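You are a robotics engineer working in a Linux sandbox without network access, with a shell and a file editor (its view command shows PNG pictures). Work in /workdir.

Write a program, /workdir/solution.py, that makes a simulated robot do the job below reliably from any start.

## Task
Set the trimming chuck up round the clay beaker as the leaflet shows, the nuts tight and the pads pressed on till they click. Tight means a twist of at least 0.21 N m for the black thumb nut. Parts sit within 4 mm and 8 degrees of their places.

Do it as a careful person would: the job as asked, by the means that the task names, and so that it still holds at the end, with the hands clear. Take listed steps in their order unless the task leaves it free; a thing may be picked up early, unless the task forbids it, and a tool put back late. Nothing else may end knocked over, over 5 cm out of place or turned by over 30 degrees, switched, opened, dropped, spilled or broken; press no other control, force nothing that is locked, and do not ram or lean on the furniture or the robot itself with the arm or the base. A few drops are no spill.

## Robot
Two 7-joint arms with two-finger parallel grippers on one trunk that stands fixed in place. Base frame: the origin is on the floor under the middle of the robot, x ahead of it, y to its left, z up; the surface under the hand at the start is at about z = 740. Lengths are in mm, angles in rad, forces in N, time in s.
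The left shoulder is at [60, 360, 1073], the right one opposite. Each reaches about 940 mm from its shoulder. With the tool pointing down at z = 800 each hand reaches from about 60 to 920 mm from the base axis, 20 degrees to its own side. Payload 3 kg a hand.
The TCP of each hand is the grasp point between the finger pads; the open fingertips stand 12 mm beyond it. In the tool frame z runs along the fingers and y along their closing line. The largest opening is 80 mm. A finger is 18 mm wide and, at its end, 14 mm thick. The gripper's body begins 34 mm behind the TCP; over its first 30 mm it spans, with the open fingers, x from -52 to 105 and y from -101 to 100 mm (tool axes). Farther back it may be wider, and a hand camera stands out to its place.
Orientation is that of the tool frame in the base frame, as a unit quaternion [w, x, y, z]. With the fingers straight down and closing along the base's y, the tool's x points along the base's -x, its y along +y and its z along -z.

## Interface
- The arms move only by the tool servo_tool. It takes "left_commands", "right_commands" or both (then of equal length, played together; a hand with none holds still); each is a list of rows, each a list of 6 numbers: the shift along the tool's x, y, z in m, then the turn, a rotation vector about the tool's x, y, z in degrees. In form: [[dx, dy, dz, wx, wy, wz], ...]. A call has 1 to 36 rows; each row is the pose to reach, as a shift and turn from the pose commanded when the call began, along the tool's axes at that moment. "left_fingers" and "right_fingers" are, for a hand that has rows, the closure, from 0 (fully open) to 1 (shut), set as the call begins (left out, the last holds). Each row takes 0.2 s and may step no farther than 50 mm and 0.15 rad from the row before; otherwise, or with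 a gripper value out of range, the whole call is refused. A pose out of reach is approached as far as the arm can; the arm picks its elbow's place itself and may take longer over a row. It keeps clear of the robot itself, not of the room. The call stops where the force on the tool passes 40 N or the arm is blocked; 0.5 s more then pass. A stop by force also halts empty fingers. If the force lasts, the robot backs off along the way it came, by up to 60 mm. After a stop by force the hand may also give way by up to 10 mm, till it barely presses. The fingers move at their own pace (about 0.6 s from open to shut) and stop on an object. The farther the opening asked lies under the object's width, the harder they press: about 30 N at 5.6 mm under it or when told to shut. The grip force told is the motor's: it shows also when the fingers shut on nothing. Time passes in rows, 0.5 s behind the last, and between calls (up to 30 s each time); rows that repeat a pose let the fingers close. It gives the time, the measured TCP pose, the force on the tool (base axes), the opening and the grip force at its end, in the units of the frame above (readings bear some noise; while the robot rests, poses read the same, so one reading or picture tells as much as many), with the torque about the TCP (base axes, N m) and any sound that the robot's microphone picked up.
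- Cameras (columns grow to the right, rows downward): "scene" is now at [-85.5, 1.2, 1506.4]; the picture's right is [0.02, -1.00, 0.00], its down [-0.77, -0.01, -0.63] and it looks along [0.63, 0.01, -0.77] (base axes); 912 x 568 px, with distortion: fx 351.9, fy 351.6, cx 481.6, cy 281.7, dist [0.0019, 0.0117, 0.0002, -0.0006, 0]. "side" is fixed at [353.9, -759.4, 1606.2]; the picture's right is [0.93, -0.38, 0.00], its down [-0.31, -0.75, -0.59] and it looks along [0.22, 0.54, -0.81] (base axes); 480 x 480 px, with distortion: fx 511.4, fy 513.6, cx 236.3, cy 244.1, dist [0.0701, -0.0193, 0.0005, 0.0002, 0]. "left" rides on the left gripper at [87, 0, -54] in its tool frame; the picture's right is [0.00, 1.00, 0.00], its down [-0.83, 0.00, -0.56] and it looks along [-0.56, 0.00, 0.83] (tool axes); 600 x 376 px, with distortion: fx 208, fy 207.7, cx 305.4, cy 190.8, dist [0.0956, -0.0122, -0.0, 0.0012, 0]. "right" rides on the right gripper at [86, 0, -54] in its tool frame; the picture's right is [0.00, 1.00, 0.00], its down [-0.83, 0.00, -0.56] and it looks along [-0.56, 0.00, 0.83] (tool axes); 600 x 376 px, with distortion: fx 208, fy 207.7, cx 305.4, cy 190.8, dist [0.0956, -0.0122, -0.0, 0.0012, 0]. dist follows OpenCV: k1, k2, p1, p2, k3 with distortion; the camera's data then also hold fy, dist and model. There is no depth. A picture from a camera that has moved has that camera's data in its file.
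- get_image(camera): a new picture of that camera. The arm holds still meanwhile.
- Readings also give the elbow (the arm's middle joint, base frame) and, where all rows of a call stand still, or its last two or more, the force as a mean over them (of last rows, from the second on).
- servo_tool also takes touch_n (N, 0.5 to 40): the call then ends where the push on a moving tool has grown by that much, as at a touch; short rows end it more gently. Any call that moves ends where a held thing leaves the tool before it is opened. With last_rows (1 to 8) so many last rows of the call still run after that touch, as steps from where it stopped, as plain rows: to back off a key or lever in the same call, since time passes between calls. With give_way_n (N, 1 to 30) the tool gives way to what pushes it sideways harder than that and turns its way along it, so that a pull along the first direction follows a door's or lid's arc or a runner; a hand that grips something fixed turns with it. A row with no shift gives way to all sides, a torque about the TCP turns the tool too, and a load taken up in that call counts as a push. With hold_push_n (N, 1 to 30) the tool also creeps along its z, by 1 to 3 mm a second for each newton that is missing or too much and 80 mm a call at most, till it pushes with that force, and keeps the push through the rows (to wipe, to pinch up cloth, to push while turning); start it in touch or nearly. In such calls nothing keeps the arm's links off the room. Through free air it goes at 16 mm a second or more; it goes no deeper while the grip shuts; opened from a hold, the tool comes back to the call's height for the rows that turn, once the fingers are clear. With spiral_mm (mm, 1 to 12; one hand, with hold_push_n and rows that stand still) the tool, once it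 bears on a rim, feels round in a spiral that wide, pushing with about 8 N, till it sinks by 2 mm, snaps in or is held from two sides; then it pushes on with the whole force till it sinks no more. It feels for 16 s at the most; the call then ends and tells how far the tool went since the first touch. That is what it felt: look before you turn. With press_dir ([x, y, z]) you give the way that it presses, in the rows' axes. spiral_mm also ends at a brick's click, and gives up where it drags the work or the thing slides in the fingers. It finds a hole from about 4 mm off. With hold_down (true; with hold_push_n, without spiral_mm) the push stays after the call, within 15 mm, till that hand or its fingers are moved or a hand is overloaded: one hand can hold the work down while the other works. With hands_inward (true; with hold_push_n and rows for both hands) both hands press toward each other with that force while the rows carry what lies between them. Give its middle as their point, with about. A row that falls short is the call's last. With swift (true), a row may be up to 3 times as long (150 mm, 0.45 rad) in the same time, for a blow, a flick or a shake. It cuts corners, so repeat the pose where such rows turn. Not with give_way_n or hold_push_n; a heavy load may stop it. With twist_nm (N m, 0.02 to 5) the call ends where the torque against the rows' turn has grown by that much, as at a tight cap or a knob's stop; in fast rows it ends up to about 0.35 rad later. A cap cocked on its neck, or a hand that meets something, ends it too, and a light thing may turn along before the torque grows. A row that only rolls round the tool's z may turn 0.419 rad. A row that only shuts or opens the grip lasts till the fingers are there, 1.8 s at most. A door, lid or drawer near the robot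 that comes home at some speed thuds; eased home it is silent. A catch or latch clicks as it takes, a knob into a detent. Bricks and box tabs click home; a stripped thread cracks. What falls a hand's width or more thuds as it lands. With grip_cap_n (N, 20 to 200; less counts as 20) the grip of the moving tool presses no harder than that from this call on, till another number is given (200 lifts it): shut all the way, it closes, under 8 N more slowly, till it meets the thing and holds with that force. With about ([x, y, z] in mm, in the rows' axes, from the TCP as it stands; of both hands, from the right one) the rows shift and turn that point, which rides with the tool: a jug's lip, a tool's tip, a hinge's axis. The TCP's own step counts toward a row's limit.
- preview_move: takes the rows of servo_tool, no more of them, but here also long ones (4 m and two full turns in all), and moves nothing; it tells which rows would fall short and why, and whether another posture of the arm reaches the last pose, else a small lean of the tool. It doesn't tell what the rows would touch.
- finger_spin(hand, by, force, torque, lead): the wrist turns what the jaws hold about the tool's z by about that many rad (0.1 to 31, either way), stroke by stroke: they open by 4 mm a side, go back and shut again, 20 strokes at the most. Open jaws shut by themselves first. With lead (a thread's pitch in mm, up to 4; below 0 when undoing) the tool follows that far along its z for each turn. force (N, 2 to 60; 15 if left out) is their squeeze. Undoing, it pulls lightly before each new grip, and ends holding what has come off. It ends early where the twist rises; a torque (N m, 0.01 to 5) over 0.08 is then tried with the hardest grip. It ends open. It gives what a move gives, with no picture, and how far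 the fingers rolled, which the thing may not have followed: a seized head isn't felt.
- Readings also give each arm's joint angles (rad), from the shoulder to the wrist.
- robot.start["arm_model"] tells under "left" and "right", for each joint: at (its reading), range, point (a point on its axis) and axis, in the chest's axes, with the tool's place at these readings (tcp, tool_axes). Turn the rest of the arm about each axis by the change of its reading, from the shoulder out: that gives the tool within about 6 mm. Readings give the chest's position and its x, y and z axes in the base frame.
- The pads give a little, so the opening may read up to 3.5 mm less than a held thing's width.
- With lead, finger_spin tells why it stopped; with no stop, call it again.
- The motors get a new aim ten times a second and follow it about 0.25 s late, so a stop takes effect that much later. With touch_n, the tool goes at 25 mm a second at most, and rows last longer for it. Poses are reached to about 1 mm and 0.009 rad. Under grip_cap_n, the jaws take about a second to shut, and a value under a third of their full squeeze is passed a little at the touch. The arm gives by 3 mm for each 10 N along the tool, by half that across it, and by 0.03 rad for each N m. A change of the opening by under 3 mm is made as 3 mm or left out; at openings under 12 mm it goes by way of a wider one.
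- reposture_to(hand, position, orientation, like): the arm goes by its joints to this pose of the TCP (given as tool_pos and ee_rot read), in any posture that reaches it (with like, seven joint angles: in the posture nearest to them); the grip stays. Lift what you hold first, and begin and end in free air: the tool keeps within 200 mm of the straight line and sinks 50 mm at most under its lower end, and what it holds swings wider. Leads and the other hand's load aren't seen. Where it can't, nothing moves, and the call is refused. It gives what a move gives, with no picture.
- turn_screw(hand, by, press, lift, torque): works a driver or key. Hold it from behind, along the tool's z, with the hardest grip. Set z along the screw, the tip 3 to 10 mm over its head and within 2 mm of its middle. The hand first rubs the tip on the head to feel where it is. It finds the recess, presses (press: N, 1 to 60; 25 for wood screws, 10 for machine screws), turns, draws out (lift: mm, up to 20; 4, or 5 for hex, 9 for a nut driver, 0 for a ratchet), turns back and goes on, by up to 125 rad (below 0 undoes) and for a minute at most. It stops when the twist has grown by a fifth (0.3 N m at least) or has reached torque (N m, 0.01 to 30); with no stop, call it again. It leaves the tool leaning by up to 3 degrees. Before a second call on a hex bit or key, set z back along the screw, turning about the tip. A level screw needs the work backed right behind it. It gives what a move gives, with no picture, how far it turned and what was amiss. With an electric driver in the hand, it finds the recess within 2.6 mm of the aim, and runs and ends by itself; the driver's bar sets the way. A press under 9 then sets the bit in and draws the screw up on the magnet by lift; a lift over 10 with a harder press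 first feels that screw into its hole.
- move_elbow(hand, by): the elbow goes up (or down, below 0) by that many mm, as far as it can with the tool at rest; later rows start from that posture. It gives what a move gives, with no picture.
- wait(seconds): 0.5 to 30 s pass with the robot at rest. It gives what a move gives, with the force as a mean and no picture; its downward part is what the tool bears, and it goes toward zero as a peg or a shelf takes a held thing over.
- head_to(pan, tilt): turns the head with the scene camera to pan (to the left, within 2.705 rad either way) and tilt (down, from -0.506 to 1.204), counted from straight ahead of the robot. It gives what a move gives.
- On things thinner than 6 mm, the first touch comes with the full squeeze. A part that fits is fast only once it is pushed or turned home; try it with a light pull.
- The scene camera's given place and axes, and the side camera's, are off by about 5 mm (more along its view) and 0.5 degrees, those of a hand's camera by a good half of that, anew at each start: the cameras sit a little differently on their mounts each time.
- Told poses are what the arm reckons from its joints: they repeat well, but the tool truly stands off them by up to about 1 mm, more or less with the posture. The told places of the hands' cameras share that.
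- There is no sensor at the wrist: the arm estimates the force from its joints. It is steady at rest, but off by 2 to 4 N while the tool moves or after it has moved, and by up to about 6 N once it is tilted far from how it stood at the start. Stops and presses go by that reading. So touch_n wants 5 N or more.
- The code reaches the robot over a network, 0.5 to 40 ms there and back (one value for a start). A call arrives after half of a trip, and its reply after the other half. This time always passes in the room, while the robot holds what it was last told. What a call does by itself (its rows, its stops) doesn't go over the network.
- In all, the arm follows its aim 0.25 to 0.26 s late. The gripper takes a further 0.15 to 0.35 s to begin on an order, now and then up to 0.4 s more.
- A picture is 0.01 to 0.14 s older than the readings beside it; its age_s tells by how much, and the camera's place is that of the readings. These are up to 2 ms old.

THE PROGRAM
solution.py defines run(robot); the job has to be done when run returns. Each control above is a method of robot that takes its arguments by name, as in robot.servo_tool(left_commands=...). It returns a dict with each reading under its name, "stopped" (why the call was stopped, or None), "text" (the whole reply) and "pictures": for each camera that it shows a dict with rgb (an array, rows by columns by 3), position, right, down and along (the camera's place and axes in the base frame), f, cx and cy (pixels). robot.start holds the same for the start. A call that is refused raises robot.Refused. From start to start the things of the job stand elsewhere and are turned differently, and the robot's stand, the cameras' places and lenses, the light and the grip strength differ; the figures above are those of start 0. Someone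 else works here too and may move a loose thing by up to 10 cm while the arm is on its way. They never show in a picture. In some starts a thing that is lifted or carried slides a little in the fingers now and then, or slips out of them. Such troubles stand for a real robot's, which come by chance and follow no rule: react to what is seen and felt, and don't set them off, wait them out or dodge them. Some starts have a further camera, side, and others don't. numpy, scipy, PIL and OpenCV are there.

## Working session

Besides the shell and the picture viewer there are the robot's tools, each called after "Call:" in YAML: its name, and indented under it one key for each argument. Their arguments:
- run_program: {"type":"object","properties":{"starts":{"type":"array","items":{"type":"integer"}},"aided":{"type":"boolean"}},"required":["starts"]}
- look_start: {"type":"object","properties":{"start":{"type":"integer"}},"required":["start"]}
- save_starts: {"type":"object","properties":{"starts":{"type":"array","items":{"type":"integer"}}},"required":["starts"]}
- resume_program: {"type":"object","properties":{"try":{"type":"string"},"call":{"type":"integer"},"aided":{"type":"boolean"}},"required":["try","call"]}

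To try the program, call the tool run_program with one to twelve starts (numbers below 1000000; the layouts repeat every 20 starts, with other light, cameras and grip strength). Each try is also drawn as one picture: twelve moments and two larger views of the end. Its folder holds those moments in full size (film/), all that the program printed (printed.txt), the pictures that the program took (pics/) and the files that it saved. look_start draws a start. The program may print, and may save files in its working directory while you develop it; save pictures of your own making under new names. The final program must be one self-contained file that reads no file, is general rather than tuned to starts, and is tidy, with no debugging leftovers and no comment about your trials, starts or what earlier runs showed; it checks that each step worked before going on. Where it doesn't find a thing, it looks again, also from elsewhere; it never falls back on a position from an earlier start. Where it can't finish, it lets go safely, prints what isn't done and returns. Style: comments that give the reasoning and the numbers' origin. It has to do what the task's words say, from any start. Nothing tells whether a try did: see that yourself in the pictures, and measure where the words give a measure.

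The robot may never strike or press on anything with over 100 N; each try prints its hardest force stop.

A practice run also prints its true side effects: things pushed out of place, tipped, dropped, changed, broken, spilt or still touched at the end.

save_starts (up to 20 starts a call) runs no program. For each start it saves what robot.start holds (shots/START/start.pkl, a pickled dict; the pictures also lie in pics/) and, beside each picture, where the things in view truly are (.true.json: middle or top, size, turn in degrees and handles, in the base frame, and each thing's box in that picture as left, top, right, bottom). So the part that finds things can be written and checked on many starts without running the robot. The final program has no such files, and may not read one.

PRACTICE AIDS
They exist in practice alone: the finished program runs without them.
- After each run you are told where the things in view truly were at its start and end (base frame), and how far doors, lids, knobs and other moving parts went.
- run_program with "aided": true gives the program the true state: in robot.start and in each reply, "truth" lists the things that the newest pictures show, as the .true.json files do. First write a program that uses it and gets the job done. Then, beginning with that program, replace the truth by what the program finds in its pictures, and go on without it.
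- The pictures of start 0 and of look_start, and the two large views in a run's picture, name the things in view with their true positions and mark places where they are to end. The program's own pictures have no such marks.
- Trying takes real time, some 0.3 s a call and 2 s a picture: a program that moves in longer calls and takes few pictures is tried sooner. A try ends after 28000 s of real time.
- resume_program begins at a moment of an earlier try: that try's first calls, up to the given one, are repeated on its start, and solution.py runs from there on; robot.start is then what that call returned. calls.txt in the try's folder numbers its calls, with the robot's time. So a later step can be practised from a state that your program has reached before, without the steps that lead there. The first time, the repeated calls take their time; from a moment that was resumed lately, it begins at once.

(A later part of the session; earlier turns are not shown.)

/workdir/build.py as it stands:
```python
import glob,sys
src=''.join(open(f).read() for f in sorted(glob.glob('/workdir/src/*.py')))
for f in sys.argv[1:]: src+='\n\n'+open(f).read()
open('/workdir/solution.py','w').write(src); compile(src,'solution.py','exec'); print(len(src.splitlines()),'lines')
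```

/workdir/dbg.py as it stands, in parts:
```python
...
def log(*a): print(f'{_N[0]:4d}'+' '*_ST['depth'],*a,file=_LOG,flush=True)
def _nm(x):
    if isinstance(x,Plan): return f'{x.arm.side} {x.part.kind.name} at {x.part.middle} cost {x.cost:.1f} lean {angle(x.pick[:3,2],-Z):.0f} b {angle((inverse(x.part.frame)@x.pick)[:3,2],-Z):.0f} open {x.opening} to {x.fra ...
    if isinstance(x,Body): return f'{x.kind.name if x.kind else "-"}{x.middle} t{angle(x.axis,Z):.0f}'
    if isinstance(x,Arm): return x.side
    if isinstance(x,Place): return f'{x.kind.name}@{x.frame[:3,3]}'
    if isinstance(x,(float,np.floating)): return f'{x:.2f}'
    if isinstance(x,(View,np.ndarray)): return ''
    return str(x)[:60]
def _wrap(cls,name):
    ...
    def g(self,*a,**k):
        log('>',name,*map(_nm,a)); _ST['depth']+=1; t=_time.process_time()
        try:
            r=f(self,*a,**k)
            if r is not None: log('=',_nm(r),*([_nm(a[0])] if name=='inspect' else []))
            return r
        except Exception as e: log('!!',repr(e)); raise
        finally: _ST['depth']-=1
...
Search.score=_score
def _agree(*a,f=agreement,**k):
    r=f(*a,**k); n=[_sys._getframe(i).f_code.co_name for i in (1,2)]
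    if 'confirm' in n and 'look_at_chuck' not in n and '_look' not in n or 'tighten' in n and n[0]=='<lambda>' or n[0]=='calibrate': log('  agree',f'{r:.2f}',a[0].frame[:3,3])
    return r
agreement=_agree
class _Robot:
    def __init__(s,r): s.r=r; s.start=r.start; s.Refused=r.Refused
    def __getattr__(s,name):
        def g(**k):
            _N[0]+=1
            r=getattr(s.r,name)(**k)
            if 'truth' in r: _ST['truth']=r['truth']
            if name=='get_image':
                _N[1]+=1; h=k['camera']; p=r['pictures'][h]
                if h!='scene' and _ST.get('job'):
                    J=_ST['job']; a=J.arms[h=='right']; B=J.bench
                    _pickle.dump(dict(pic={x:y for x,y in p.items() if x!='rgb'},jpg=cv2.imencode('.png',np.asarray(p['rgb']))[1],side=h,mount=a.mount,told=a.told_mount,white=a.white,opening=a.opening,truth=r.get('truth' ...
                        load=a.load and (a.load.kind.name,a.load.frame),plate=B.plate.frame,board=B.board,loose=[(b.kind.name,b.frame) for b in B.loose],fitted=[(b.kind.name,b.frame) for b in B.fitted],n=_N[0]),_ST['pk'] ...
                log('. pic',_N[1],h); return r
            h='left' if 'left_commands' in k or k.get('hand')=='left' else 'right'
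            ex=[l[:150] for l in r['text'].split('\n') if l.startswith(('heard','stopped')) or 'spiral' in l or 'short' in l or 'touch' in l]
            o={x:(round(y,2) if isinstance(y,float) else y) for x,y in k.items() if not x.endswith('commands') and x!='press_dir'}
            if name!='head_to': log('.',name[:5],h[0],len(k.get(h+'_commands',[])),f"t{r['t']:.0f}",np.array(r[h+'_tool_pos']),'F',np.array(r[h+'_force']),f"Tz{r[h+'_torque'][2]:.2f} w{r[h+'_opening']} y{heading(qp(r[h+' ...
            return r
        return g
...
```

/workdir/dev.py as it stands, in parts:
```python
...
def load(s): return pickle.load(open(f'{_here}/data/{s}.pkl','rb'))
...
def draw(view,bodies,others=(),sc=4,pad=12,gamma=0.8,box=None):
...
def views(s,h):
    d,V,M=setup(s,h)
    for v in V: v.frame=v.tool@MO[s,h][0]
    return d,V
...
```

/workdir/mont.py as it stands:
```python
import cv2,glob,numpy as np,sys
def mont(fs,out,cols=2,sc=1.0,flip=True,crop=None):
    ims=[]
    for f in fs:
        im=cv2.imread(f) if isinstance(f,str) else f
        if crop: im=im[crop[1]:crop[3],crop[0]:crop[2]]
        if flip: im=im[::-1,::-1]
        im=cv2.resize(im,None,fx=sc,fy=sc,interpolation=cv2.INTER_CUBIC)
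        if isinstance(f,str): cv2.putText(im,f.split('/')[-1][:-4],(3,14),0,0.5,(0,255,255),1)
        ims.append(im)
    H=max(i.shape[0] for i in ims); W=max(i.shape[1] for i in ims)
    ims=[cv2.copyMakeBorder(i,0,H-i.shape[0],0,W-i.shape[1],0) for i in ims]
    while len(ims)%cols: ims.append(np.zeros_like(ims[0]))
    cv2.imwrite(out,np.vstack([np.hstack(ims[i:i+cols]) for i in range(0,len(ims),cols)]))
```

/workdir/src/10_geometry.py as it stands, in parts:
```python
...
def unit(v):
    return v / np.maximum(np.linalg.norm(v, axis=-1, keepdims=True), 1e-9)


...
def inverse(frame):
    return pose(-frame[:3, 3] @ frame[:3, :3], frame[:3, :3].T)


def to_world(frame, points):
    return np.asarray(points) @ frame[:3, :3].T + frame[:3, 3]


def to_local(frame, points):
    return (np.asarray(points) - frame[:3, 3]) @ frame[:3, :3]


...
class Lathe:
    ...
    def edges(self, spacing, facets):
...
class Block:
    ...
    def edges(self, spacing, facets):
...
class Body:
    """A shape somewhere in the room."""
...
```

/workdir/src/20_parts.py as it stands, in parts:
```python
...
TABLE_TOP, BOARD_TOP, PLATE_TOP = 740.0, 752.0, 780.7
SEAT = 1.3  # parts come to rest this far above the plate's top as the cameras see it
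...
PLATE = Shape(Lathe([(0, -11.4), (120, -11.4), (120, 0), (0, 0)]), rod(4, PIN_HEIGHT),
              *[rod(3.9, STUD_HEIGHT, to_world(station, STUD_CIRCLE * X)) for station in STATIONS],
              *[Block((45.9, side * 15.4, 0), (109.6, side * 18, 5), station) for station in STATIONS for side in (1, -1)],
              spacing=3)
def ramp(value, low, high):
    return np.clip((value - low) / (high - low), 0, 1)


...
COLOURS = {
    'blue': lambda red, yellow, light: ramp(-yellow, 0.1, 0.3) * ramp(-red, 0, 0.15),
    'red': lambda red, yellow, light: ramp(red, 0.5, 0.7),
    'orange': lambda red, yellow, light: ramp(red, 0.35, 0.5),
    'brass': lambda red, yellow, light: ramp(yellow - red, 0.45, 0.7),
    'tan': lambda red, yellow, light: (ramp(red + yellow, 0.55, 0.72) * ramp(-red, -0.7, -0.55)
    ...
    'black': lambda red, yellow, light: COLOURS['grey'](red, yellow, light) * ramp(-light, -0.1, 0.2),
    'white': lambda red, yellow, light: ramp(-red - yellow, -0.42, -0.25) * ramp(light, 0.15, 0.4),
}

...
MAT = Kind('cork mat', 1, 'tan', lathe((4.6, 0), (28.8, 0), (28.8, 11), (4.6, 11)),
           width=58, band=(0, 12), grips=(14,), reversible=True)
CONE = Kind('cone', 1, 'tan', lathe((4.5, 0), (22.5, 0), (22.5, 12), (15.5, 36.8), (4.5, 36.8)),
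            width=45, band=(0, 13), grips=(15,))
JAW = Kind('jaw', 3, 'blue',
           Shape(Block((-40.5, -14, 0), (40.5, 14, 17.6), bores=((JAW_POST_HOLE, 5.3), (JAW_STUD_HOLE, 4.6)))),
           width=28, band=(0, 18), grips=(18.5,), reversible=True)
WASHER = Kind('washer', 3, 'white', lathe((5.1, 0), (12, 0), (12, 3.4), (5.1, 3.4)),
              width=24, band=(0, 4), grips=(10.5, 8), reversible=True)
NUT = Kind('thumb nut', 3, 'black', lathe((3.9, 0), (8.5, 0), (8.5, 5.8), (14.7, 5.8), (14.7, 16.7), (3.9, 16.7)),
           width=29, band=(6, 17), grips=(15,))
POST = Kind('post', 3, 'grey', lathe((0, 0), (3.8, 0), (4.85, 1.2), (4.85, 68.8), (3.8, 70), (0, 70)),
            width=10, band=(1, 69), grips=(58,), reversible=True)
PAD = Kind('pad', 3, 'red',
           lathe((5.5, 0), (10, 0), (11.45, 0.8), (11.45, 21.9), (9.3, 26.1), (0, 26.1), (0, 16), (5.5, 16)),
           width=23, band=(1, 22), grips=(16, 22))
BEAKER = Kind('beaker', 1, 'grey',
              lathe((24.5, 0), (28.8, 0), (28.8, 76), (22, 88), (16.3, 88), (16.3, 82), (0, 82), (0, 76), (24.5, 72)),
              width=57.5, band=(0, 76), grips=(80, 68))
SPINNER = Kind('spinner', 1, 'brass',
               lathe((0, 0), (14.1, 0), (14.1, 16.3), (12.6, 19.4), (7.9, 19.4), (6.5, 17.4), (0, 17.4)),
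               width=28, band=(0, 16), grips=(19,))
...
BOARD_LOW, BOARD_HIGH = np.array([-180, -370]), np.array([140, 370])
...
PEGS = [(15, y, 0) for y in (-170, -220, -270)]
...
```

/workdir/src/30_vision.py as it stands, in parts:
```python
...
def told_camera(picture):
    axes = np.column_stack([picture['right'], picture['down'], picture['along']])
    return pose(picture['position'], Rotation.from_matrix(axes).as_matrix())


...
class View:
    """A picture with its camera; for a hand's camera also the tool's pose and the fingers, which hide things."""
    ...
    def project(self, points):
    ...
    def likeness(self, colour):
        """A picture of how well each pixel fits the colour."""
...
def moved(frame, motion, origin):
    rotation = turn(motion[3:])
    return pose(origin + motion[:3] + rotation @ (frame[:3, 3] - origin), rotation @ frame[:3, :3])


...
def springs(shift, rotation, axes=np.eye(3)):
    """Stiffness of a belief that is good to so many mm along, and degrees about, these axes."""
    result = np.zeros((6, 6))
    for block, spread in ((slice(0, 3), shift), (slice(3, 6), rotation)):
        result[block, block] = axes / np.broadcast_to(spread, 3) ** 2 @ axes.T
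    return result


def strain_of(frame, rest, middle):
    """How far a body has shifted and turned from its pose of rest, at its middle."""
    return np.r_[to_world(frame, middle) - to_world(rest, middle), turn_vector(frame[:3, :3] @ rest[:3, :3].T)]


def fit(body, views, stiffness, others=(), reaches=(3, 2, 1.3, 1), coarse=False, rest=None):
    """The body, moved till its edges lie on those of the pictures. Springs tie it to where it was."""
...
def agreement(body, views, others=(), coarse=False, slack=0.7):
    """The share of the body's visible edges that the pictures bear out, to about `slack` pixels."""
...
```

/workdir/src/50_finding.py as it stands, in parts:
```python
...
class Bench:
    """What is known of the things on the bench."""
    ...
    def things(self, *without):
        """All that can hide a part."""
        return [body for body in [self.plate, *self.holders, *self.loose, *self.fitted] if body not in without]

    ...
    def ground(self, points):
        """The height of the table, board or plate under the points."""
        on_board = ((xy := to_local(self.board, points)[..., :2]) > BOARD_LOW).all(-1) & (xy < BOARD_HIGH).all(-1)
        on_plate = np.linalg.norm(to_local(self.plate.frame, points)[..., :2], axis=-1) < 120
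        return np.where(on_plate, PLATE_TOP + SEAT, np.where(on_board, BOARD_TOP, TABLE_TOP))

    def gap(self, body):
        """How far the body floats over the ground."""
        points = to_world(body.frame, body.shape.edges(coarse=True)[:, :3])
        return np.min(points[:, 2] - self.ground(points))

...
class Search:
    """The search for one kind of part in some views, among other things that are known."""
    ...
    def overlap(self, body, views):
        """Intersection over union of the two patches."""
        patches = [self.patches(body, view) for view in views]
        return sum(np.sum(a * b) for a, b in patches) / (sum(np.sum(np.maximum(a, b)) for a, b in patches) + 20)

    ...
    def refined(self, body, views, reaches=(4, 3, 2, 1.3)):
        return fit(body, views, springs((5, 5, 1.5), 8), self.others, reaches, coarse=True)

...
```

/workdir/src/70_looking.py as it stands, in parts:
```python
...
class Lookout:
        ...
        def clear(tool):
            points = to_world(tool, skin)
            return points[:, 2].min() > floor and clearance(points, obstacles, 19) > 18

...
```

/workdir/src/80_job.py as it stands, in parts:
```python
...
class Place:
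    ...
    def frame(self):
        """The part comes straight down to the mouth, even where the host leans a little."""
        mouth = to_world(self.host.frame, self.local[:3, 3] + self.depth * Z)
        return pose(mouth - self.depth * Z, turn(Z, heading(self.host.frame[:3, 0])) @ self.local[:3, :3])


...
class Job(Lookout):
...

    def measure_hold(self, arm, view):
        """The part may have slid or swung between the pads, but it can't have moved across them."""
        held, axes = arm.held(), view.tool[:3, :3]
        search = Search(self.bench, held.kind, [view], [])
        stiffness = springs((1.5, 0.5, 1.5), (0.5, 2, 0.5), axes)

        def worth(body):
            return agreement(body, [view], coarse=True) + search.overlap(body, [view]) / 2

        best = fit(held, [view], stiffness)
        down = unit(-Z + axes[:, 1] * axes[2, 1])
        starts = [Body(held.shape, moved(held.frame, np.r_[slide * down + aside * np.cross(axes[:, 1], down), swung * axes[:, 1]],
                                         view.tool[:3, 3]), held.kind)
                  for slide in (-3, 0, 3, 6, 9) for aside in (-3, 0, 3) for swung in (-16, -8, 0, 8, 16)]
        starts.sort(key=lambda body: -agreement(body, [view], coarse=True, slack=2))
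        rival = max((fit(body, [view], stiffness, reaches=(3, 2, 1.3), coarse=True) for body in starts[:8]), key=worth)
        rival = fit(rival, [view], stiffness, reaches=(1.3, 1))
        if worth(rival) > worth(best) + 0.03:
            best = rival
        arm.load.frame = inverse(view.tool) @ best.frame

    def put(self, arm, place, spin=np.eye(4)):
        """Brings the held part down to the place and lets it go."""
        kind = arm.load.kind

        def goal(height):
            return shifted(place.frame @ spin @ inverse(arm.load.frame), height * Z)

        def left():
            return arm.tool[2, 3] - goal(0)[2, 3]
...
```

Call:
run_program:
  starts: [14]
  aided: true

```text
start 14: the program ran to its end; ended at 775 s after 572 calls; force stops 0; side effects: none; picture: runs/013_start14/film.png
truly, at the start (base frame, mm): chuck plate middle [615.0, 25.0, 789.0], turned -90.0 degrees; chuck jaw middle [684.0, 213.0, 761.0], turned 150.0 degrees; nylon washer middle [630.0, -145.0, 766.0], turned -90.0 degrees; steel chuck post middle [705.0, -165.0, 787.0], turned -90.0 degrees; chuck jaw middle [549.0, 251.0, 761.0], turned -107.0 degrees; nylon washer middle [630.0, -195.0, 766.0], turned -90.0 degrees; steel chuck post middle [705.0, -220.0, 787.0], turned -90.0 degrees; chuck jaw middle [710.0, 357.0, 761.0], turned -23.0 degrees; nylon washer middle [630.0, -245.0, 766.0], turned -90.0 degrees; steel chuck post middle [705.0, -275.0, 787.0], turned -90.0 degrees; cork mat middle [485.0, 205.0, 758.0], turned -90.0 degrees; wooden centring cone middle [469.0, 344.0, 771.0], turned 134.0 degrees; upturned clay beaker middle [572.0, 446.0, 784.0], turned 173.0 degrees; brass trimming spinner middle [470.0, 110.0, 762.0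], turned -90.0 degrees; black thumb nut middle [456.0, -104.0, 760.0], turned -174.0 degrees; rubber pad middle [513.0, -172.0, 765.0], turned -155.0 degrees
truly, at the end (base frame, mm): chuck plate middle [615.0, 25.0, 789.0], turned -90.0 degrees; chuck jaw middle [579.0, 88.0, 791.0], turned 120.0 degrees; nylon washer middle [630.0, -145.0, 766.0], turned -90.0 degrees; steel chuck post middle [705.0, -165.0, 787.0], turned -90.0 degrees; chuck jaw middle [579.0, -36.0, 791.0], turned -120.0 degrees; nylon washer middle [709.0, 25.0, 802.0], turned -91.0 degrees; steel chuck post middle [705.0, -220.0, 787.0], turned -90.0 degrees; chuck jaw middle [686.0, 26.0, 791.0], turned 0.0 degrees; nylon washer middle [568.0, -56.0, 802.0], turned -29.0 degrees; steel chuck post middle [705.0, -275.0, 787.0], turned -90.0 degrees; cork mat middle [616.0, 25.0, 788.0], turned -105.0 degrees; wooden centring cone middle [616.0, 25.0, 813.0], turned 135.0 degrees; upturned clay beaker middle [572.0, 446.0, 784.0], turned 173.0 degrees; brass trimming spinner middle [470.0, 110.0, 762.0], turned -90.0 degrees; black thumb nut middle [456.0, -104.0, 760.0], turned -174.0 degrees; rubber pad middle [513.0, -172.0, 765.0], turned -155.0 degrees
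Not finished: no washer is to be found. Fitted so far: {'cork mat': 1, 'cone': 1, 'jaw': 3, 'washer': 2}.
calls [572, 135] cpu 54
```

```bash
cd /workdir && grep -v '^ *[0-9]* *\. ' runs/013_start14/log.txt | cut -c1-190 | head -150
```

```text
   4 > calibrate left
  13    agree 0.62 [615.5  25.7 780.6]
  13  = -[615.5  25.7 797.1] t0
  13 > calibrate right
  23    agree 0.64 [615.5  25.3 780.8]
  23  = -[615.5  25.3 797.3] t0
  23 > take_stock
  42  > inspect beaker[571.5 446.5 784.1] t0 0.47
  48   = 0.72 beaker[572.3 446.5 784. ] t0
  48  > inspect cone[468.7 344.2 770.1] t0 0.47
  55   = 0.75 cone[469.4 344.3 770.4] t0
  55  > inspect jaw[548.9 250.9 760.7] t2 0.47
  63   = 0.88 jaw[549.8 251.  760.8] t0
  63  > inspect cork mat[484.8 205.3 757.5] t0 0.47
  71   = 0.89 cork mat[485.3 205.1 757.5] t0
  71  > inspect spinner[469.8 110.5 762.3] t1 0.47
  79   = 0.78 spinner[470.6 110.4 761.7] t0
  79  > inspect thumb nut[ 456.  -103.7  760.2] t1 0.47
  89   = 0.79 thumb nut[ 456.5 -103.9  760.4] t0
  89  > inspect pad[ 513.1 -171.9  765.2] t0 0.47
  97   = 0.80 pad[ 513.5 -171.8  765.1] t0
  97  > inspect pad[ 572.3 -223.8  765.3] t1 0.47
 105   = 0.79 pad[ 572.4 -223.8  765.1] t0
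 105  > inspect washer[ 631.2 -244.7  765.7] t0 0.47
 115   = 0.50 washer[ 630.6 -244.8  765.7] t2
 115  > inspect washer[ 631.  -194.7  765.7] t0 0.47
 125   = 0.50 washer[ 630.5 -194.8  765.6] t1
 125  > inspect washer[ 630.9 -144.7  765.7] t0 0.47
 133   = 0.36 washer[ 630.9 -144.7  765.7] t0
 133  > inspect post[ 706.  -164.5  787. ] t0 0.47
 141   = 0.65 post[ 705.4 -165.   787. ] t0
 141  > inspect post[ 706.1 -219.5  787. ] t0 0.47
 147   = 0.56 post[ 705.5 -219.7  787. ] t0
 147  > inspect post[ 706.2 -274.5  787. ] t0 0.47
 153   = 0.56 post[ 705.6 -274.9  787. ] t0
 153  > inspect thumb nut[ 584.5 -309.   760.2] t1 0.47
 161   = 0.75 thumb nut[ 584.4 -309.   760.3] t0
 161  > inspect thumb nut[ 528.5 -333.9  760.2] t2 0.47
 167   = 0.75 thumb nut[ 528.7 -334.   760.4] t0
 167  > inspect pad[ 517.4 -272.9  765.1] t1 0.47
 173   = 0.80 pad[ 517.6 -272.8  765.1] t0
 173  > inspect jaw[683.8 213.4 761.9] t0 0.47
 183   = 0.89 jaw[684.3 213.6 760.8] t0
 183  > inspect jaw[710.1 357.4 760.2] t1 0.47
 191   = 0.89 jaw[710.3 357.6 760.7] t0
 211  > inspect washer[ 633.8 -143.9  755.3] t4 0.47
 220   = 0.20 washer[ 633.8 -143.9  755.3] t4
 240  > inspect washer[ 827.9 -315.5  741.8] t5 0.40
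 249   = 0.31 washer[ 827.9 -315.5  741.8] t5
 262  > inspect washer[ 822.4 -362.6  741.4] t1 0.35
 270   = 0.31 washer[ 822.4 -362.6  741.4] t1
 270 > move_toward cork mat@[615.5  25.3 782.1]
 270  > take left cork mat at [485.3 205.1 757.5] cost 2.9 lean 0 b 0 open 64 to [615.5  25.3 782.1]
 276   last look 0.84 cork mat[485.4 205.1 757.4] t0
 281  > put left cork mat@[615.5  25.3 782.1] 
 286   chuck plate [ 0.  -0.3 -0.2 -0.  -0.1 -0.1] a0.66
 286   hold [-0.1 -0.1 -0.3  0.2 -0.3  0. ] a0.70 o0.93 truth [ 0.7 -0.2 -0.6] tilt 0.3/1
 289   chuck plate [ 0.  -0.1 -0.1 -0.  -0.1  0. ] a0.65
 289   hold [-0. -0.  0.  0.  0.  0.] a0.72 o0.93 truth [ 0.8  0.1 -0.6] tilt 0.2/1
 293  > confirm left cork mat@[615.5  24.9 781.8]
 295   chuck plate [-0.2 -0.   0.2  0.   0.   0. ] a0.62
 295     agree 0.79 [616.1  24.8 781.9]
 295     agree 0.76 [616.2  25.1 782.2]
 295     agree 0.30 [615.5  24.1 790. ]
 295     agree 0.30 [615.9  24.8 792.4]
 295     agree 0.12 [615.7  25.1 795.4]
 295     agree 0.11 [615.6  25.  799.1]
 295     agree 0.10 [615.1  24.9 803.3]
 295     agree 0.09 [615.3  25.  806.2]
 295     agree 0.10 [615.6  24.7 810.2]
 295     agree 0.10 [615.4  24.9 813.3]
 295   = cork mat[616.1  24.8 787.4] t0
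 295  = cork mat[616.1  24.8 787.4] t0
 295 > move_toward cone@[615.3  24.9 794.1]
 295  > take left cone at [469.4 344.3 770.4] cost 2.0 lean 0 b 0 open 51 to [615.3  24.9 794.1]
 300   last look 0.76 cone[469.2 343.8 770.3] t0
 305  > put left cone@[615.3  24.9 794.1] 
 310   chuck plate [ 0.1 -0.1 -0.3 -0.  -0.   0. ] a0.67
 310   hold [-0.5 -0.1 -0.9  0.1  0.3 -0. ] a0.60 o0.71 truth [ 0.5 -0.1 -0.7] tilt 0.6/1
 313   chuck plate [-0.2 -0.   0.2 -0.  -0.   0. ] a0.67
 313   hold [ 0.   0.  -0.   0.   0.1 -0. ] a0.61 o0.68 truth [ 0.2 -0.3 -0.6] tilt 0.0/0
 317  > confirm left cone@[615.2  24.8 794. ]
 319   chuck plate [ 0.   0.  -0.2 -0.  -0.  -0. ] a0.55
 319     agree 0.54 [615.9  24.4 793.8]
 319     agree 0.24 [614.9  24.5 797. ]
 319     agree 0.17 [616.   24.7 800.7]
 319     agree 0.16 [615.9  24.7 803.9]
 319     agree 0.16 [615.3  25.  807.5]
 319     agree 0.14 [615.1  25.  810.9]
 319   = cone[615.8  24.6 812.2] t0
 319  = cone[615.8  24.6 812.2] t0
 319 > move_toward jaw@[687.   24.9 782. ]
 319  > take left jaw at [710.3 357.6 760.7] cost 1.2 lean 0 b 0 open 40 to [687.   24.9 782. ]
 324   last look 0.91 jaw[710.6 357.5 760.7] t0
 329  > put left jaw@[687.   24.9 782. ] 
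 334   chuck plate [ 0.1  1.3  0.1 -0.   0.1 -0. ] a0.65
 334   hold [-0.6 -0.   0.2 -0.  -0.3 -0.3] a0.86 o0.95 truth [ 1.5  0.4 -0.2] tilt 0.5/0
 337   chuck plate [ 0.3 -0.4  0.1  0.   0.1 -0. ] a0.67
 337   hold [-0.  0.  0. -0.  0. -0.] a0.86 o0.95 truth [ 1.9  0.5 -0.8] tilt 0.0/0
 341  > confirm left jaw@[687.4  25.7 782. ]
 343   chuck plate [-0.1  0.2  0.   0.1  0.  -0. ] a0.49
 343     agree 0.87 [686.8  26.5 781.9]
 343     agree 0.41 [686.   25.8 785.5]
 343     agree 0.40 [687.1  25.3 789. ]
 343     agree 0.28 [687.3  25.4 792.5]
 343     agree 0.21 [687.4  25.8 796. ]
 343     agree 0.19 [687.   25.3 799.5]
 343     agree 0.15 [687.2  24.9 803. ]
 343     agree 0.10 [687.3  26.1 806.5]
 343     agree 0.08 [687.2  25.7 810.1]
 343     agree 0.08 [687.5  25.6 813.6]
 343     agree 0.05 [687.2  25.5 817. ]
 343     agree 0.07 [687.7  25.3 820.6]
 343     agree 0.08 [687.2  25.2 824. ]
 343     agree 0.09 [687.   25.2 827.5]
 343   = jaw[686.8  26.5 790.7] t0
 343  = jaw[686.8  26.5 790.7] t0
 343 > move_toward jaw@[579.5 -36.3 782. ]
 343  > take left jaw at [549.8 251.  760.8] cost 1.3 lean 0 b 0 open 40 to [579.5 -36.3 782. ]
 348   last look 0.91 jaw[549.6 250.4 760.5] t0
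 353  > put left jaw@[579.5 -36.3 782. ] 
 358   chuck plate [ 0.2 -0.6 -0.3  0.  -0.1  0.2] a0.73
 358   hold [-0.  -0.   0.1 -0.1 -0.3  0. ] a0.85 o0.96 truth [ 0.  -0.1 -1.4] tilt 0.7/1
 361   chuck plate [ 0.2 -0.2  0.3  0.  -0.   0. ] a0.75
 361   hold [-0.  -0.   0.  -0.1 -0.  -0. ] a0.85 o0.96 truth [ 0.5 -0.2 -0.9] tilt 0.1/0
 365  > confirm left jaw@[580.1 -37.3 781.9]
 367   chuck plate [-0.2 -0.   0.1 -0.  -0.  -0.2] a0.43
 367     agree 0.86 [580.5 -36.5 781.9]
 367     agree 0.40 [579.9 -36.2 785.4]
 367     agree 0.34 [578.6 -37.5 789. ]
 367     agree 0.27 [579.9 -37.2 792.4]
 367     agree 0.18 [580.8 -37.  795.9]
 367     agree 0.11 [579.5 -37.1 799.5]
 367     agree 0.11 [579.6 -37.1 803. ]
 367     agree 0.09 [578.9 -37.6 806.5]
 367     agree 0.07 [579.7 -37.  810. ]
 367     agree 0.06 [579.8 -37.4 813.5]
 367     agree 0.06 [579.2 -37.3 817. ]
 367     agree 0.07 [579.5 -36.9 820.5]
 367     agree 0.07 [579.8 -36.6 823.9]
 367     agree 0.12 [580.  -37.2 827.5]
 367   = jaw[580.5 -36.5 790.7] t0
 367  = jaw[580.5 -36.5 790.7] t0
 367 > move_toward jaw@[579.7  87.2 782. ]
 367  > take left jaw at [684.3 213.6 760.8] cost 1.2 lean 0 b 0 open 40 to [579.7  87.2 782. ]
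 372   last look 0.91 jaw[685.  213.  760.7] t0
 377  > put left jaw@[579.7  87.2 782. ] 
 382   chuck plate [-0.1  0.1 -0.4 -0.   0.  -0.2] a0.69
 382   hold [ 0.6 -0.1  0.1 -0.1 -0.2  0. ] a0.90 o0.96 truth [ 0.2 -0.7 -0.2] tilt 0.2/0
 385   chuck plate [ 0.1 -0.1  0.2 -0.   0.   0.1] a0.69
```

```bash
cd /workdir && export OMP_NUM_THREADS=1 OPENBLAS_NUM_THREADS=1 && cat > vw.py <<'E'
from dev import *
KINDS={k.name:k for k in (MAT,CONE,JAW,WASHER,NUT,POST,PAD,BEAKER,SPINNER)}
def loadv(run):
    f=open(glob.glob(f'runs/{run}*/views.pkl')[0],'rb'); out={}
    while True:
        try: e=pickle.load(f)
        except Exception: break
        out[e['n']]=e
    return out
def view_of(e):
    p=dict(e['pic'],rgb=cv2.imdecode(e['jpg'],1)); return View(p,told_camera(p)@inverse(e['told']),e['mount'],e['opening'],e['white'])
def bench_of(e):
    B=Bench(Body(PLATE,e['board'])); B.plate.frame=e['plate']
    B.loose=[Body(KINDS[n].shape,f,KINDS[n]) for n,f in e['loose']]; B.fitted=[Body(KINDS[n].shape,f,KINDS[n]) for n,f in e['fitted']]; return B
def held_of(e,v): return Body(KINDS[e['load'][0]].shape,v.tool@e['load'][1],KINDS[e['load'][0]])
def near(B,p): return min(B.loose+B.fitted,key=lambda b:np.linalg.norm(b.middle-p))
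def tile(ims,out,cols=4,h=260):
    ims=[cv2.resize(i,(int(i.shape[1]*h/i.shape[0]),h)) for i in ims]; rows=[np.hstack(ims[i:i+cols]) for i in range(0,len(ims),cols)]; w=max(r.shape[1] for r in rows)
    cv2.imwrite(out,np.vstack([np.pad(r,((0,0),(0,w-r.shape[1]),(0,0))) for r in rows]))
def crop(v,b,img=None,pad=25):
    uv=v.project(to_world(b.frame,b.shape.edges()[:,:3])); lo=np.maximum(uv.min(0)-pad,0).astype(int); hi=np.minimum(uv.max(0)+pad,v.size).astype(int)
    im=v.rgb[...,::-1] if img is None else np.repeat((255*img).astype(np.uint8)[...,None],3,2)
    return im[lo[1]:hi[1],lo[0]:hi[0]][::-1,::-1].copy()
E
python - <<'E'
from vw import *
E=loadv('013'); ims=[]
for n in [n for n in E if 105<n<=133]:
    e=E[n]; v=view_of(e); B=bench_of(e); b=near(B,(631,-245 if n<=115 else -195 if n<=125 else -145,766))
    se=Search(B,WASHER,[v],B.things(b)); f=se.refined(b,[v])
    print(n,f.middle,agreement(f,[v],se.others,coarse=True),se.overlap(f,[v]),B.gap(f))
    ims+=[draw(v,[f],se.others,sc=4,pad=25),crop(v,f,v.likeness('white'))]
tile(ims,'tmp/a.png',6,200)
E
grep -v '^ *[0-9]* *\. ' runs/013_start14/log.txt | cut -c1-190 | sed -n '170,230p' | grep -v agree; grep -A32 'take right washer' runs/013_start14/log.txt | head -36 | cut -c1-220
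```

```text
110 [ 630.63 -244.75  765.65] 0.7714979679555931 0.79787874 11.515456161191992
115 [ 630.71 -244.86  765.55] 0.6888185373180805 0.23242673 11.699780297444136
120 [ 630.42 -194.57  765.33] 0.7068765415860765 0.79377246 11.385329123997849
125 [ 630.61 -194.72  765.6 ] 0.6940517500278904 0.29140717 11.654105018262612
130 [ 630.27 -144.57  765.3 ] 0.7083167182003386 0.3180628 11.513924936541684
133 [ 630.94 -144.73  765.5 ] 0.6655923579704025 0.31907848 11.64504744343742
 391 > move_toward washer@[709.8  25.4 800.1]
 391  > take right washer at [ 630.5 -194.8  765.6] cost 1.5 lean 1 b 0 open 36 to [709.8  25.4 800.1]
 397   last look 0.21 washer[ 630.8 -195.   765.6] t1
 397   > inspect washer[ 630.5 -194.8  765.6] t1
 407    = 0.52 washer[ 630.5 -195.1  765.8] t1
 414  > put right washer@[709.8  25.4 800.1] 
 419   chuck plate [-0.4 -0.3  0.1 -0.  -0.  -0.1] a0.67
 419   hold [-0.7 -0.   0.1 -0.   0.8  0. ] a0.60 o0.00 truth [ 0.9 -0.1 -0.4] tilt 0.8/1
 422   chuck plate [-0.1 -0.1  0.1 -0.  -0.  -0.1] a0.64
 422   hold [-0.3  0.   0.2 -0.   0.   0. ] a0.62 o0.00 truth [ 1.6 -0.3 -0.9] tilt 0.3/1
 426  > confirm right washer@[709.3  24.8 800.3]
 428   chuck plate [ 0.2  0.1  0.1 -0.  -0.  -0.2] a0.59
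 428   = washer[709.5  24.7 801.9] t0
 428  = washer[709.5  24.7 801.9] t0
 428 > move_toward washer@[567.7 -56.4 800.1]
 428  > take right washer at [ 630.6 -244.8  765.7] cost 1.7 lean 5 b 5 open 36 to [567.7 -56.4 800.1]
 433   last look 0.21 washer[ 630.7 -245.2  765.7] t2
 433   > inspect washer[ 630.6 -244.8  765.7] t2
 443    = 0.51 washer[ 630.7 -245.3  766.2] t2
 450  > put right washer@[567.7 -56.4 800.1] 
 455   chuck plate [-0.1  0.3 -0.2  0.1  0.   0.7] a0.78
 455   hold [-2.9 -0.   2.4 -0.1 -1.5 -0. ] a0.60 o0.00 truth [ 2.3  1.7 -2.4] tilt 1.3/2
 458   chuck plate [ 0.2  0.2 -0.   0.1  0.  -0. ] a0.81
 458   hold [-0.1  0.1 -0.  -0.  -0.1 -0. ] a0.57 o0.00 truth [ 2.4  2.3 -2.6] tilt 0.4/2
 463  > confirm right washer@[568.7 -56.4 799.8]
 465   chuck plate [-0.  -0.4  0.   0.   0.  -0.1] a0.77
 465   = washer[568.3 -56.4 801.8] t0
 465  = washer[568.3 -56.4 801.8] t0
 465 > move_toward washer@[567.9 106.6 800.2]
 465  > take_stock
 484   > inspect washer[ 823.8 -362.9  741.4] t4 0.47
 492    = 0.30 washer[ 823.8 -362.9  741.4] t4
 511   > inspect washer[ 633.5 -143.9  755.3] t4 0.47
 521    = 0.23 washer[ 633.5 -143.9  755.3] t4
 542   > inspect washer[ 823.1 -366.7  741.2] t3 0.40
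 550    = 0.30 washer[ 823.1 -366.7  741.2] t3
 563   > inspect washer[ 823.3 -361.1  741.3] t3 0.35
 571    = 0.31 washer[ 823.3 -361.1  741.3] t3
 571  !! Unfinished('no washer is to be found')
 391  > take right washer at [ 630.5 -194.8  765.6] cost 1.5 lean 1 b 0 open 36 to [709.8  25.4 800.1]
 392   . servo l 2 t538 [579.5  88.3 863.9] F [ 0.7 -2.5 -0.2] Tz0.08 w53.1 y-59.84  
 393   . servo l 15 t541 [ 380.8  579.2 1052.2] F [ 0.9 -0.8  0.6] Tz-0.01 w53.1 y0.00  
 394   . servo r 13 t544 [ 630.8 -194.9  871.2] F [-0.6 -1.  -0.4] Tz-0.05 w35.7 y-0.35 {'right_fingers': 0.55} 
 395   . servo r 4 t546 [ 630.8 -194.9  791.6] F [1.  0.4 0.9] Tz-0.05 w35.7 y-0.47  
 396   . servo r 2 t547 [ 630.8 -194.7  791.9] F [0.6 1.2 1.7] Tz-0.06 w35.7 y-0.47  
 397   . pic 94 right
 397   last look 0.21 washer[ 630.8 -195.   765.6] t1
 397   > inspect washer[ 630.5 -194.8  765.6] t1
 398    . servo r 3 t548 [ 631.  -195.1  841.6] F [ 1.  -1.5 -1.4] Tz-0.07 w35.7 y-0.46  
 399    . servo r 12 t551 [ 630.7 -194.6  841.8] F [1.4 0.5 0.7] Tz-0.11 w80.0 y-269.68 {'right_fingers': 0.0} 
 400    . servo r 1 t552 [ 630.  -193.9  822.9] F [2.5 0.1 1.1] Tz-0.05 w80.0 y89.59  
 401    . servo r 2 t553 [ 629.9 -194.2  822.8] F [3.1 1.2 0.5] Tz-0.03 w80.0 y89.59  
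 402    . pic 95 right
 403    . servo r 1 t553 [ 630.2 -195.5  842.2] F [ 2.2 -0.5  0.8] Tz-0.15 w80.0 y89.59  
 404    . servo r 12 t556 [ 630.6 -193.8  842.7] F [1.9 0.2 0.8] Tz0.05 w80.0 y0.12 {'right_fingers': 0.0} 
 405    . servo r 2 t557 [ 630.7 -195.1  822.7] F [ 1.1 -0.1  1. ] Tz0.11 w80.0 y0.23  
 406    . servo r 2 t558 [ 630.6 -194.8  822.9] F [1.2 1.3 0.9] Tz0.06 w80.0 y0.23  
 407    . pic 96 right
 407    = 0.52 washer[ 630.5 -195.1  765.8] t1
 408   . servo r 1 t559 [ 630.6 -194.1  811.8] F [-0.7 -1.  -0.7] Tz-0.05 w36.3 y-0.46 {'right_fingers': 0.55} 
 409   . servo r 2 t560 [ 630.7 -194.3  791.2] F [ 1.4 -0.9 -0.3] Tz0.02 w36.3 y-0.57  
 410   . servo r 2 t561 [ 630.3 -194.7  785.6] F [2.3 1.1 0.3] Tz-0.04 w36.3 y-0.23  
 411   . servo r 3 t562 [ 630.4 -194.7  775. ] F [0.1 0.7 1.9] Tz0.11 w36.3 y-0.23 {'touch_n': 9} 
 412   . servo r 2 t563 [ 630.5 -194.7  775. ] F [0.1 0.1 1.3] Tz0.07 w36.3 y-0.23  
 413   . servo r 1 t564 [ 630.5 -194.7  775. ] F [0.1 0.1 1.2] Tz0.07 w22.7 y-0.23 {'grip_cap_n': 200, 'right_fingers': 1.0} 
 414   . servo r 5 t566 [ 630.1 -194.3  800.6] F [ 1.5  0.1 -1.6] Tz-0.29 w22.7 y-0.23  
 414  > put right washer@[709.8  25.4 800.1] 
 415   . servo r 3 t567 [ 630.2 -194.7  871. ] F [0.3 0.2 1.2] Tz-0.05 w22.7 y-0.23  
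 416   . servo r 6 t569 [710.2  24.8 869.8] F [1.6 0.2 0.3] Tz-0.13 w22.7 y-0.34  
 417   . servo r 1 t569 [710.8  26.6 853.4] F [ 1.9 -0.3  1.7] Tz0.03 w22.7 y-0.46  
 418   . servo r 1 t570 [710.6  26.4 853. ] F [ 1.8 -0.7  2. ] Tz0.03 w22.7 y-0.46  
 419   . pic 97 right
--
 428  > take right washer at [ 630.6 -244.8  765.7] cost 1.7 lean 5 b 5 open 36 to [567.7 -56.4 800.1]
 429   . servo r 2 t584 [708.1  25.3 871.3] F [ 1.6  0.7 -0.5] Tz-0.05 w48.7 y-0.92  
```

View /workdir/tmp/a.png

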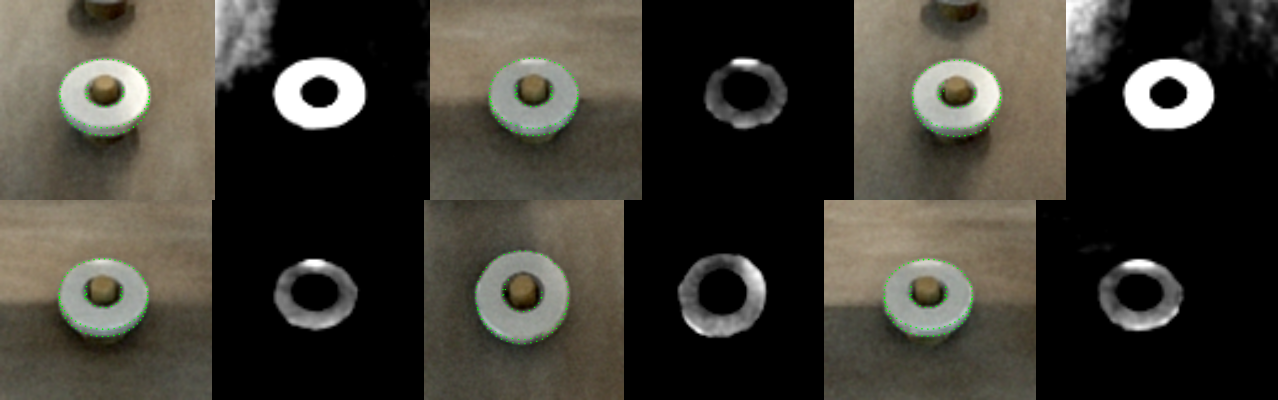

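```bash
cd /workdir && export OMP_NUM_THREADS=1 OPENBLAS_NUM_THREADS=1 && python - <<'E'
from vw import *
E=loadv('013'); ims=[]
for n in (419,455,458,334):
    e=E[n]; v=view_of(e); h=held_of(e,v)
    f=fit(h,[v],springs((1.5,.5,1.5),(.5,2,.5),v.tool[:3,:3]))
    print(n,strain_of(inverse(v.tool)@f.frame,e['load'][1],h.shape.middle),agreement(h,[v]),agreement(f,[v]),agreement(f,[v],coarse=True),e['load'][1][:3,3])
    ims+=[draw(v,[f],sc=6,pad=16)]
tile(ims,'tmp/a.png',4,330)
E
sed -n '/^ 454/,/^ 465/p' runs/013_start14/log.txt | grep -v agree| cut -c1-250
```

```text
419 [-0.66 -0.02  0.13 -0.01  0.79  0.  ] 0.46724794006181325 0.6037258401254322 0.5772652385087791 [-0.02  0.   10.87]
455 [-0.15  0.03  0.42 -0.03  0.2  -0.  ] 0.47245733039039933 0.5530366689014266 0.5302888300305977 [-1.12  0.   10.89]
458 [-0.1   0.07 -0.   -0.03 -0.07 -0.  ] 0.5619832362188898 0.5677584230863318 0.5428804565016419 [-4.04 -0.01 13.33]
334 [-0.59 -0.03  0.2  -0.01 -0.3  -0.28] 0.7043716447447257 0.8620907498217462 0.8500864051364341 [-0.71  0.   18.13]
 454   . servo r 1 t613 [567.8 -56.5 852.7] F [ 1.2 -0.2  1.6] Tz0.00 w22.7 y57.53  
 455   . pic 103 right
 455   chuck plate [-0.1  0.3 -0.2  0.1  0.   0.7] a0.78
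 455   hold [-2.9 -0.   2.4 -0.1 -1.5 -0. ] a0.60 o0.00 truth [ 2.3  1.7 -2.4] tilt 1.3/2
 456   . servo r 2 t614 [567.  -58.5 842.6] F [ 1.9 -0.4  0.6] Tz0.02 w22.7 y57.62  
 457   . servo r 1 t615 [566.8 -58.5 842.6] F [ 1.7 -0.4  0.5] Tz0.02 w22.7 y57.72  
 458   . pic 104 right
 458   chuck plate [ 0.2  0.2 -0.   0.1  0.  -0. ] a0.81
 458   hold [-0.1  0.1 -0.  -0.  -0.1 -0. ] a0.57 o0.00 truth [ 2.4  2.3 -2.6] tilt 0.4/2
 459   . servo r 2 t616 [566.9 -58.5 842.6] F [ 1.3 -0.2  0.5] Tz-0.02 w22.7 y57.75  
 460   . servo r 16 t620 [567.9 -56.4 826. ] F [4.7 4.6 0.9] Tz-0.05 w22.7 y57.85 {'hold_push_n': 7} 
 461   . servo r 35 t629 [567.9 -55.1 813.5] F [2.5 0.6 2. ] Tz-0.05 w22.7 y57.86 {'hold_push_n': 8, 'spiral_mm': 3} ['the right tool went since the first touch: [0.1, 1.4, 0.2]', 'stopped in row 35 (right hand): it sank and bears again, or is held f
 462   . servo r 1 t630 [567.8 -55.1 813.3] F [1.9 1.8 0.8] Tz-0.03 w32.5 y57.85 {'right_fingers': 0.6} 
 463   . servo r 4 t631 [568.4 -55.2 843.5] F [ 1.6  0.2 -0.6] Tz-0.21 w32.5 y57.85  
 463  > confirm right washer@[568.7 -56.4 799.8]
 464   . servo r 2 t632 [568.4 -55.2 843.5] F [ 1.7  0.2 -0.7] Tz-0.21 w48.5 y57.85 {'right_fingers': 0.39} 
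 465   . pic 105 right
```

View /workdir/tmp/a.png

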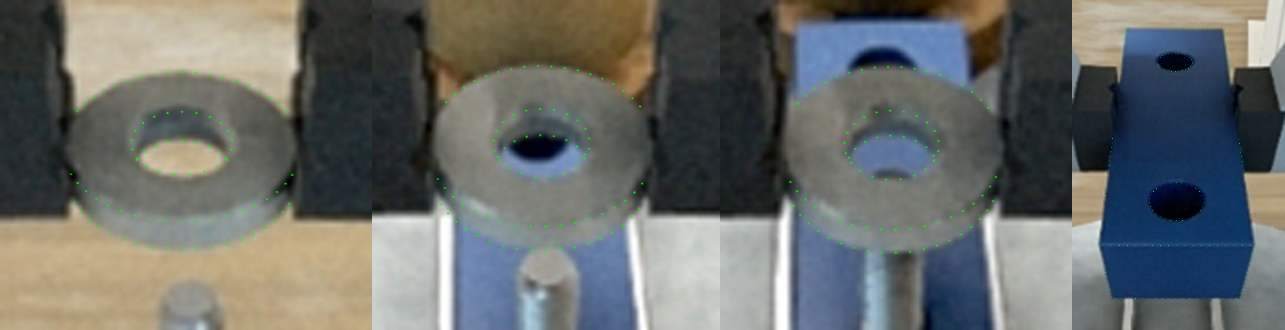

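```bash
cd /workdir && python - <<'E'
p='src/20_parts.py'; s=open(p).read()
s=s.replace("""    'white': lambda red, yellow, light: ramp(-red - yellow, -0.42, -0.25) * ramp(light, 0.15, 0.4),
""","""    'white': lambda red, yellow, light: np.maximum(ramp(-red - yellow, -0.42, -0.25) * ramp(light, 0.15, 0.4),
                                                   COLOURS['grey'](red, yellow, light) * ramp(light, -0.5, -0.2)),
""")
open(p,'w').write(s)
p='src/50_finding.py'; s=open(p).read()
s=s.replace('''        """The height of the table, board or plate under the points."""
        on_board = ((xy := to_local(self.board, points)[..., :2]) > BOARD_LOW).all(-1) & (xy < BOARD_HIGH).all(-1)
        on_plate = np.linalg.norm(to_local(self.plate.frame, points)[..., :2], axis=-1) < 120
        return np.where(on_plate, PLATE_TOP + SEAT, np.where(on_board, BOARD_TOP, TABLE_TOP))
''','''        """The height of the plate, a peg's shoulder, the board or the table under the points."""
        xy = to_local(self.board, points)[..., :2]
        on_plate = np.linalg.norm(to_local(self.plate.frame, points)[..., :2], axis=-1) < 120
        on_peg = np.any([np.linalg.norm(xy - at[:2], axis=-1) < 7 for at in PEGS], 0)
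        on_board = ((xy > BOARD_LOW) & (xy < BOARD_HIGH)).all(-1)
        return np.select([on_plate, on_peg, on_board], [PLATE_TOP + SEAT, BOARD_TOP + 12, BOARD_TOP], TABLE_TOP)
''')
open(p,'w').write(s)
p='src/80_job.py'; s=open(p).read()
a=s.index('    def measure_hold'); b=s.index('    def put(')
s=s[:a]+'''    def measure_hold(self, arm, view):
        """The part may have slid down or swung between the pads, but it can't have moved across them."""
        held, across = arm.held(), view.tool[:3, 1]
        down = unit(across * across[2] - Z)
        stiffness = springs((0.8, 0.5, 1.2), (0.5, 2, 0.5), np.column_stack([np.cross(across, down), across, down]))
        best = fit(held, [view], stiffness)
        starts = [Body(held.shape, moved(held.frame, np.r_[slide * down, swung * across], view.tool[:3, 3]), held.kind)
                  for slide in np.arange(0, 13, 2) for swung in (-18, -12, -6, 0, 6, 12, 18)]
        starts.sort(key=lambda body: -agreement(body, [view], coarse=True, slack=1.5))
        rival = max((fit(body, [view], stiffness, reaches=(2, 1.3, 1)) for body in starts[:6]),
                    key=lambda body: agreement(body, [view]))
        if agreement(rival, [view]) > agreement(best, [view]) + 0.07:
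            best = rival
        arm.load.frame = inverse(view.tool) @ best.frame

'''+s[b:]
open(p,'w').write(s)
s=open('dbg.py').read()
a=s.index('def _agree'); b=s.index('class _Robot')
s=s[:a]+'''_AG=[]
def _agree(*a,f=agreement,**k):
    r=f(*a,**k); n=[_sys._getframe(i).f_code.co_name for i in (1,2)]
    if n[0]=='confirm' or n[0]=='<listcomp>' and n[1]=='confirm' or 'tighten' in n and n[0]=='<lambda>' or n[0]=='calibrate': _AG.append(f'{r:.2f}@{a[0].frame[2,3]:.0f}')
    return r
agreement=_agree
'''+s[b:]
s=s.replace("""            if r is not None: log('=',_nm(r),*([_nm(a[0])] if name=='inspect' else []))
""","""            if r is not None: log('=',_nm(r),*([_nm(a[0])] if name=='inspect' else []),*_AG[:4]); _AG.clear()
""").replace("log('!!',repr(e))","log('!!',repr(e),*_AG[:6]); _AG.clear()")
open('dbg.py','w').write(s)
E
python build.py dbg.py; cat tmp/c0.txt tmp/c1.txt | awk '$1>3 && $1<10 || $1>15'
```

```text
1804 lines
4 26s  mat:l3, con:l1, jaw:l1(b5,l5),l1,l2, was:r1,r2,r1, nut:r1,<l0,200>r2,<l0,200>r2(b0,l19),<l0,200> pos:r0,r0,r0, pad:r1,r1,r2(b5,l5), bea:l2(b5,l5), spi:l1,
5 53s  mat:r4(b5,l5), con:l1, jaw:l1,l1,l3(b5,l5), was:r1,r2,r1, nut:r2(b5,l19),<l0,200>l2,<l0,200>r3(b5,l5),<l0,200> pos:r0,r0,r0, pad:r1,r2,r3(b10,l10), bea:l3(b10,l10), spi:r2,
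6 102s  mat:l3(b5,l5), con:l2, jaw:l5(b10,l10),l1,l3(b5,l5), was:r3(b15,l15),r2,r1, nut:r3(b15,l15),<r-15,90>r2,<l0,200>[nut r1(b70,l20) to [-153. -160.  -14.] t90][nut r2(b60,l30) to [-145. -160.  -29.] t0]r1,<l0,200> pos:r1,r0,r1, pad:r2,r1,r1, bea:l2, spi:l1,
7 61s  mat:r4(b5,l5), con:l3(b10,l10), jaw:r5(b15,l15),l1,[jaw l1(b10,l10) to [-145.  200.  -29.] t0]r3(b5,l5), was:r2(b10,l10),r1,r1, nut:r3(b10,l10),<r-15,150>r1,<l0,200>r1,<r0,200> pos:r0,r0,r1, pad:r1,r1,r10(b45,l44), bea:l12(b30,l59), spi:r1,
8 38s  mat:l3, con:l1, jaw:l1,l1,l3(b5,l5), was:l1,l2(b5,l5),r1, nut:r2(b5,l5),<l0,200>l2,<l0,200>r1,<l0,200> pos:r1,r1,r1, pad:r1,r1,r10(b45,l45), bea:l8(b30,l59), spi:l1,
9 38s  mat:r3(b5,l18), con:l1, jaw:l1,l1(b5,l5),l2(b5,l5), was:r1,r2,r1, nut:r1,<l0,200>l2,<l0,200>r3(b10,l47),<l0,200> pos:r0,r1,r0, pad:r1,l2,l2, bea:r3, spi:l1,
16 32s  mat:r3(b10,l17), con:r2(b5,l5), jaw:l1(b5,l5),l1,l2(b5,l5), was:r1,r1,r1, nut:r0,<l0,200>r1(b0,l19),<l0,200>r1,<l0,200> pos:r0,r0,r1, pad:r1,r2,r2(b5,l5), bea:l2(b10,l10), spi:r1,
17 77s  mat:r3(b10,l16), con:l1, jaw:r4(b5,l21),l1(b5,l17),l2(b5,l5), was:r3(b15,l15),r2,r1, nut:r3(b15,l15),<r-15,90>r4(b15,l39),<l0,200>[nut l4(b60,l34) to [-145.  -80.  -29.] t0]r1,<l0,200> pos:r1,r0,r1, pad:r2,r1,r1, bea:l2, spi:l1,
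18 50s  mat:l3, con:l2(b0,l20), jaw:l1(b5,l5),l1,l1(b5,l14), was:r1,l2,r1, nut:r2,<l0,200>r2,<l0,200>l3,<l0,200> pos:r1,r1,r1, pad:l1,r1,r3, bea:l2, spi:l2,
19 80s  mat:l3(b5,l5), con:l0, jaw:l1,l2(b5,l14),l8(b20,l20), was:l2(b5,l5),r2,r4(b15,l15), nut:l2,<l0,200>r1,<l0,200>r1,<l0,200> pos:r1(b5,l5),r1,r1, pad:l1,r1,r1, bea:l1, spi:l1,
```

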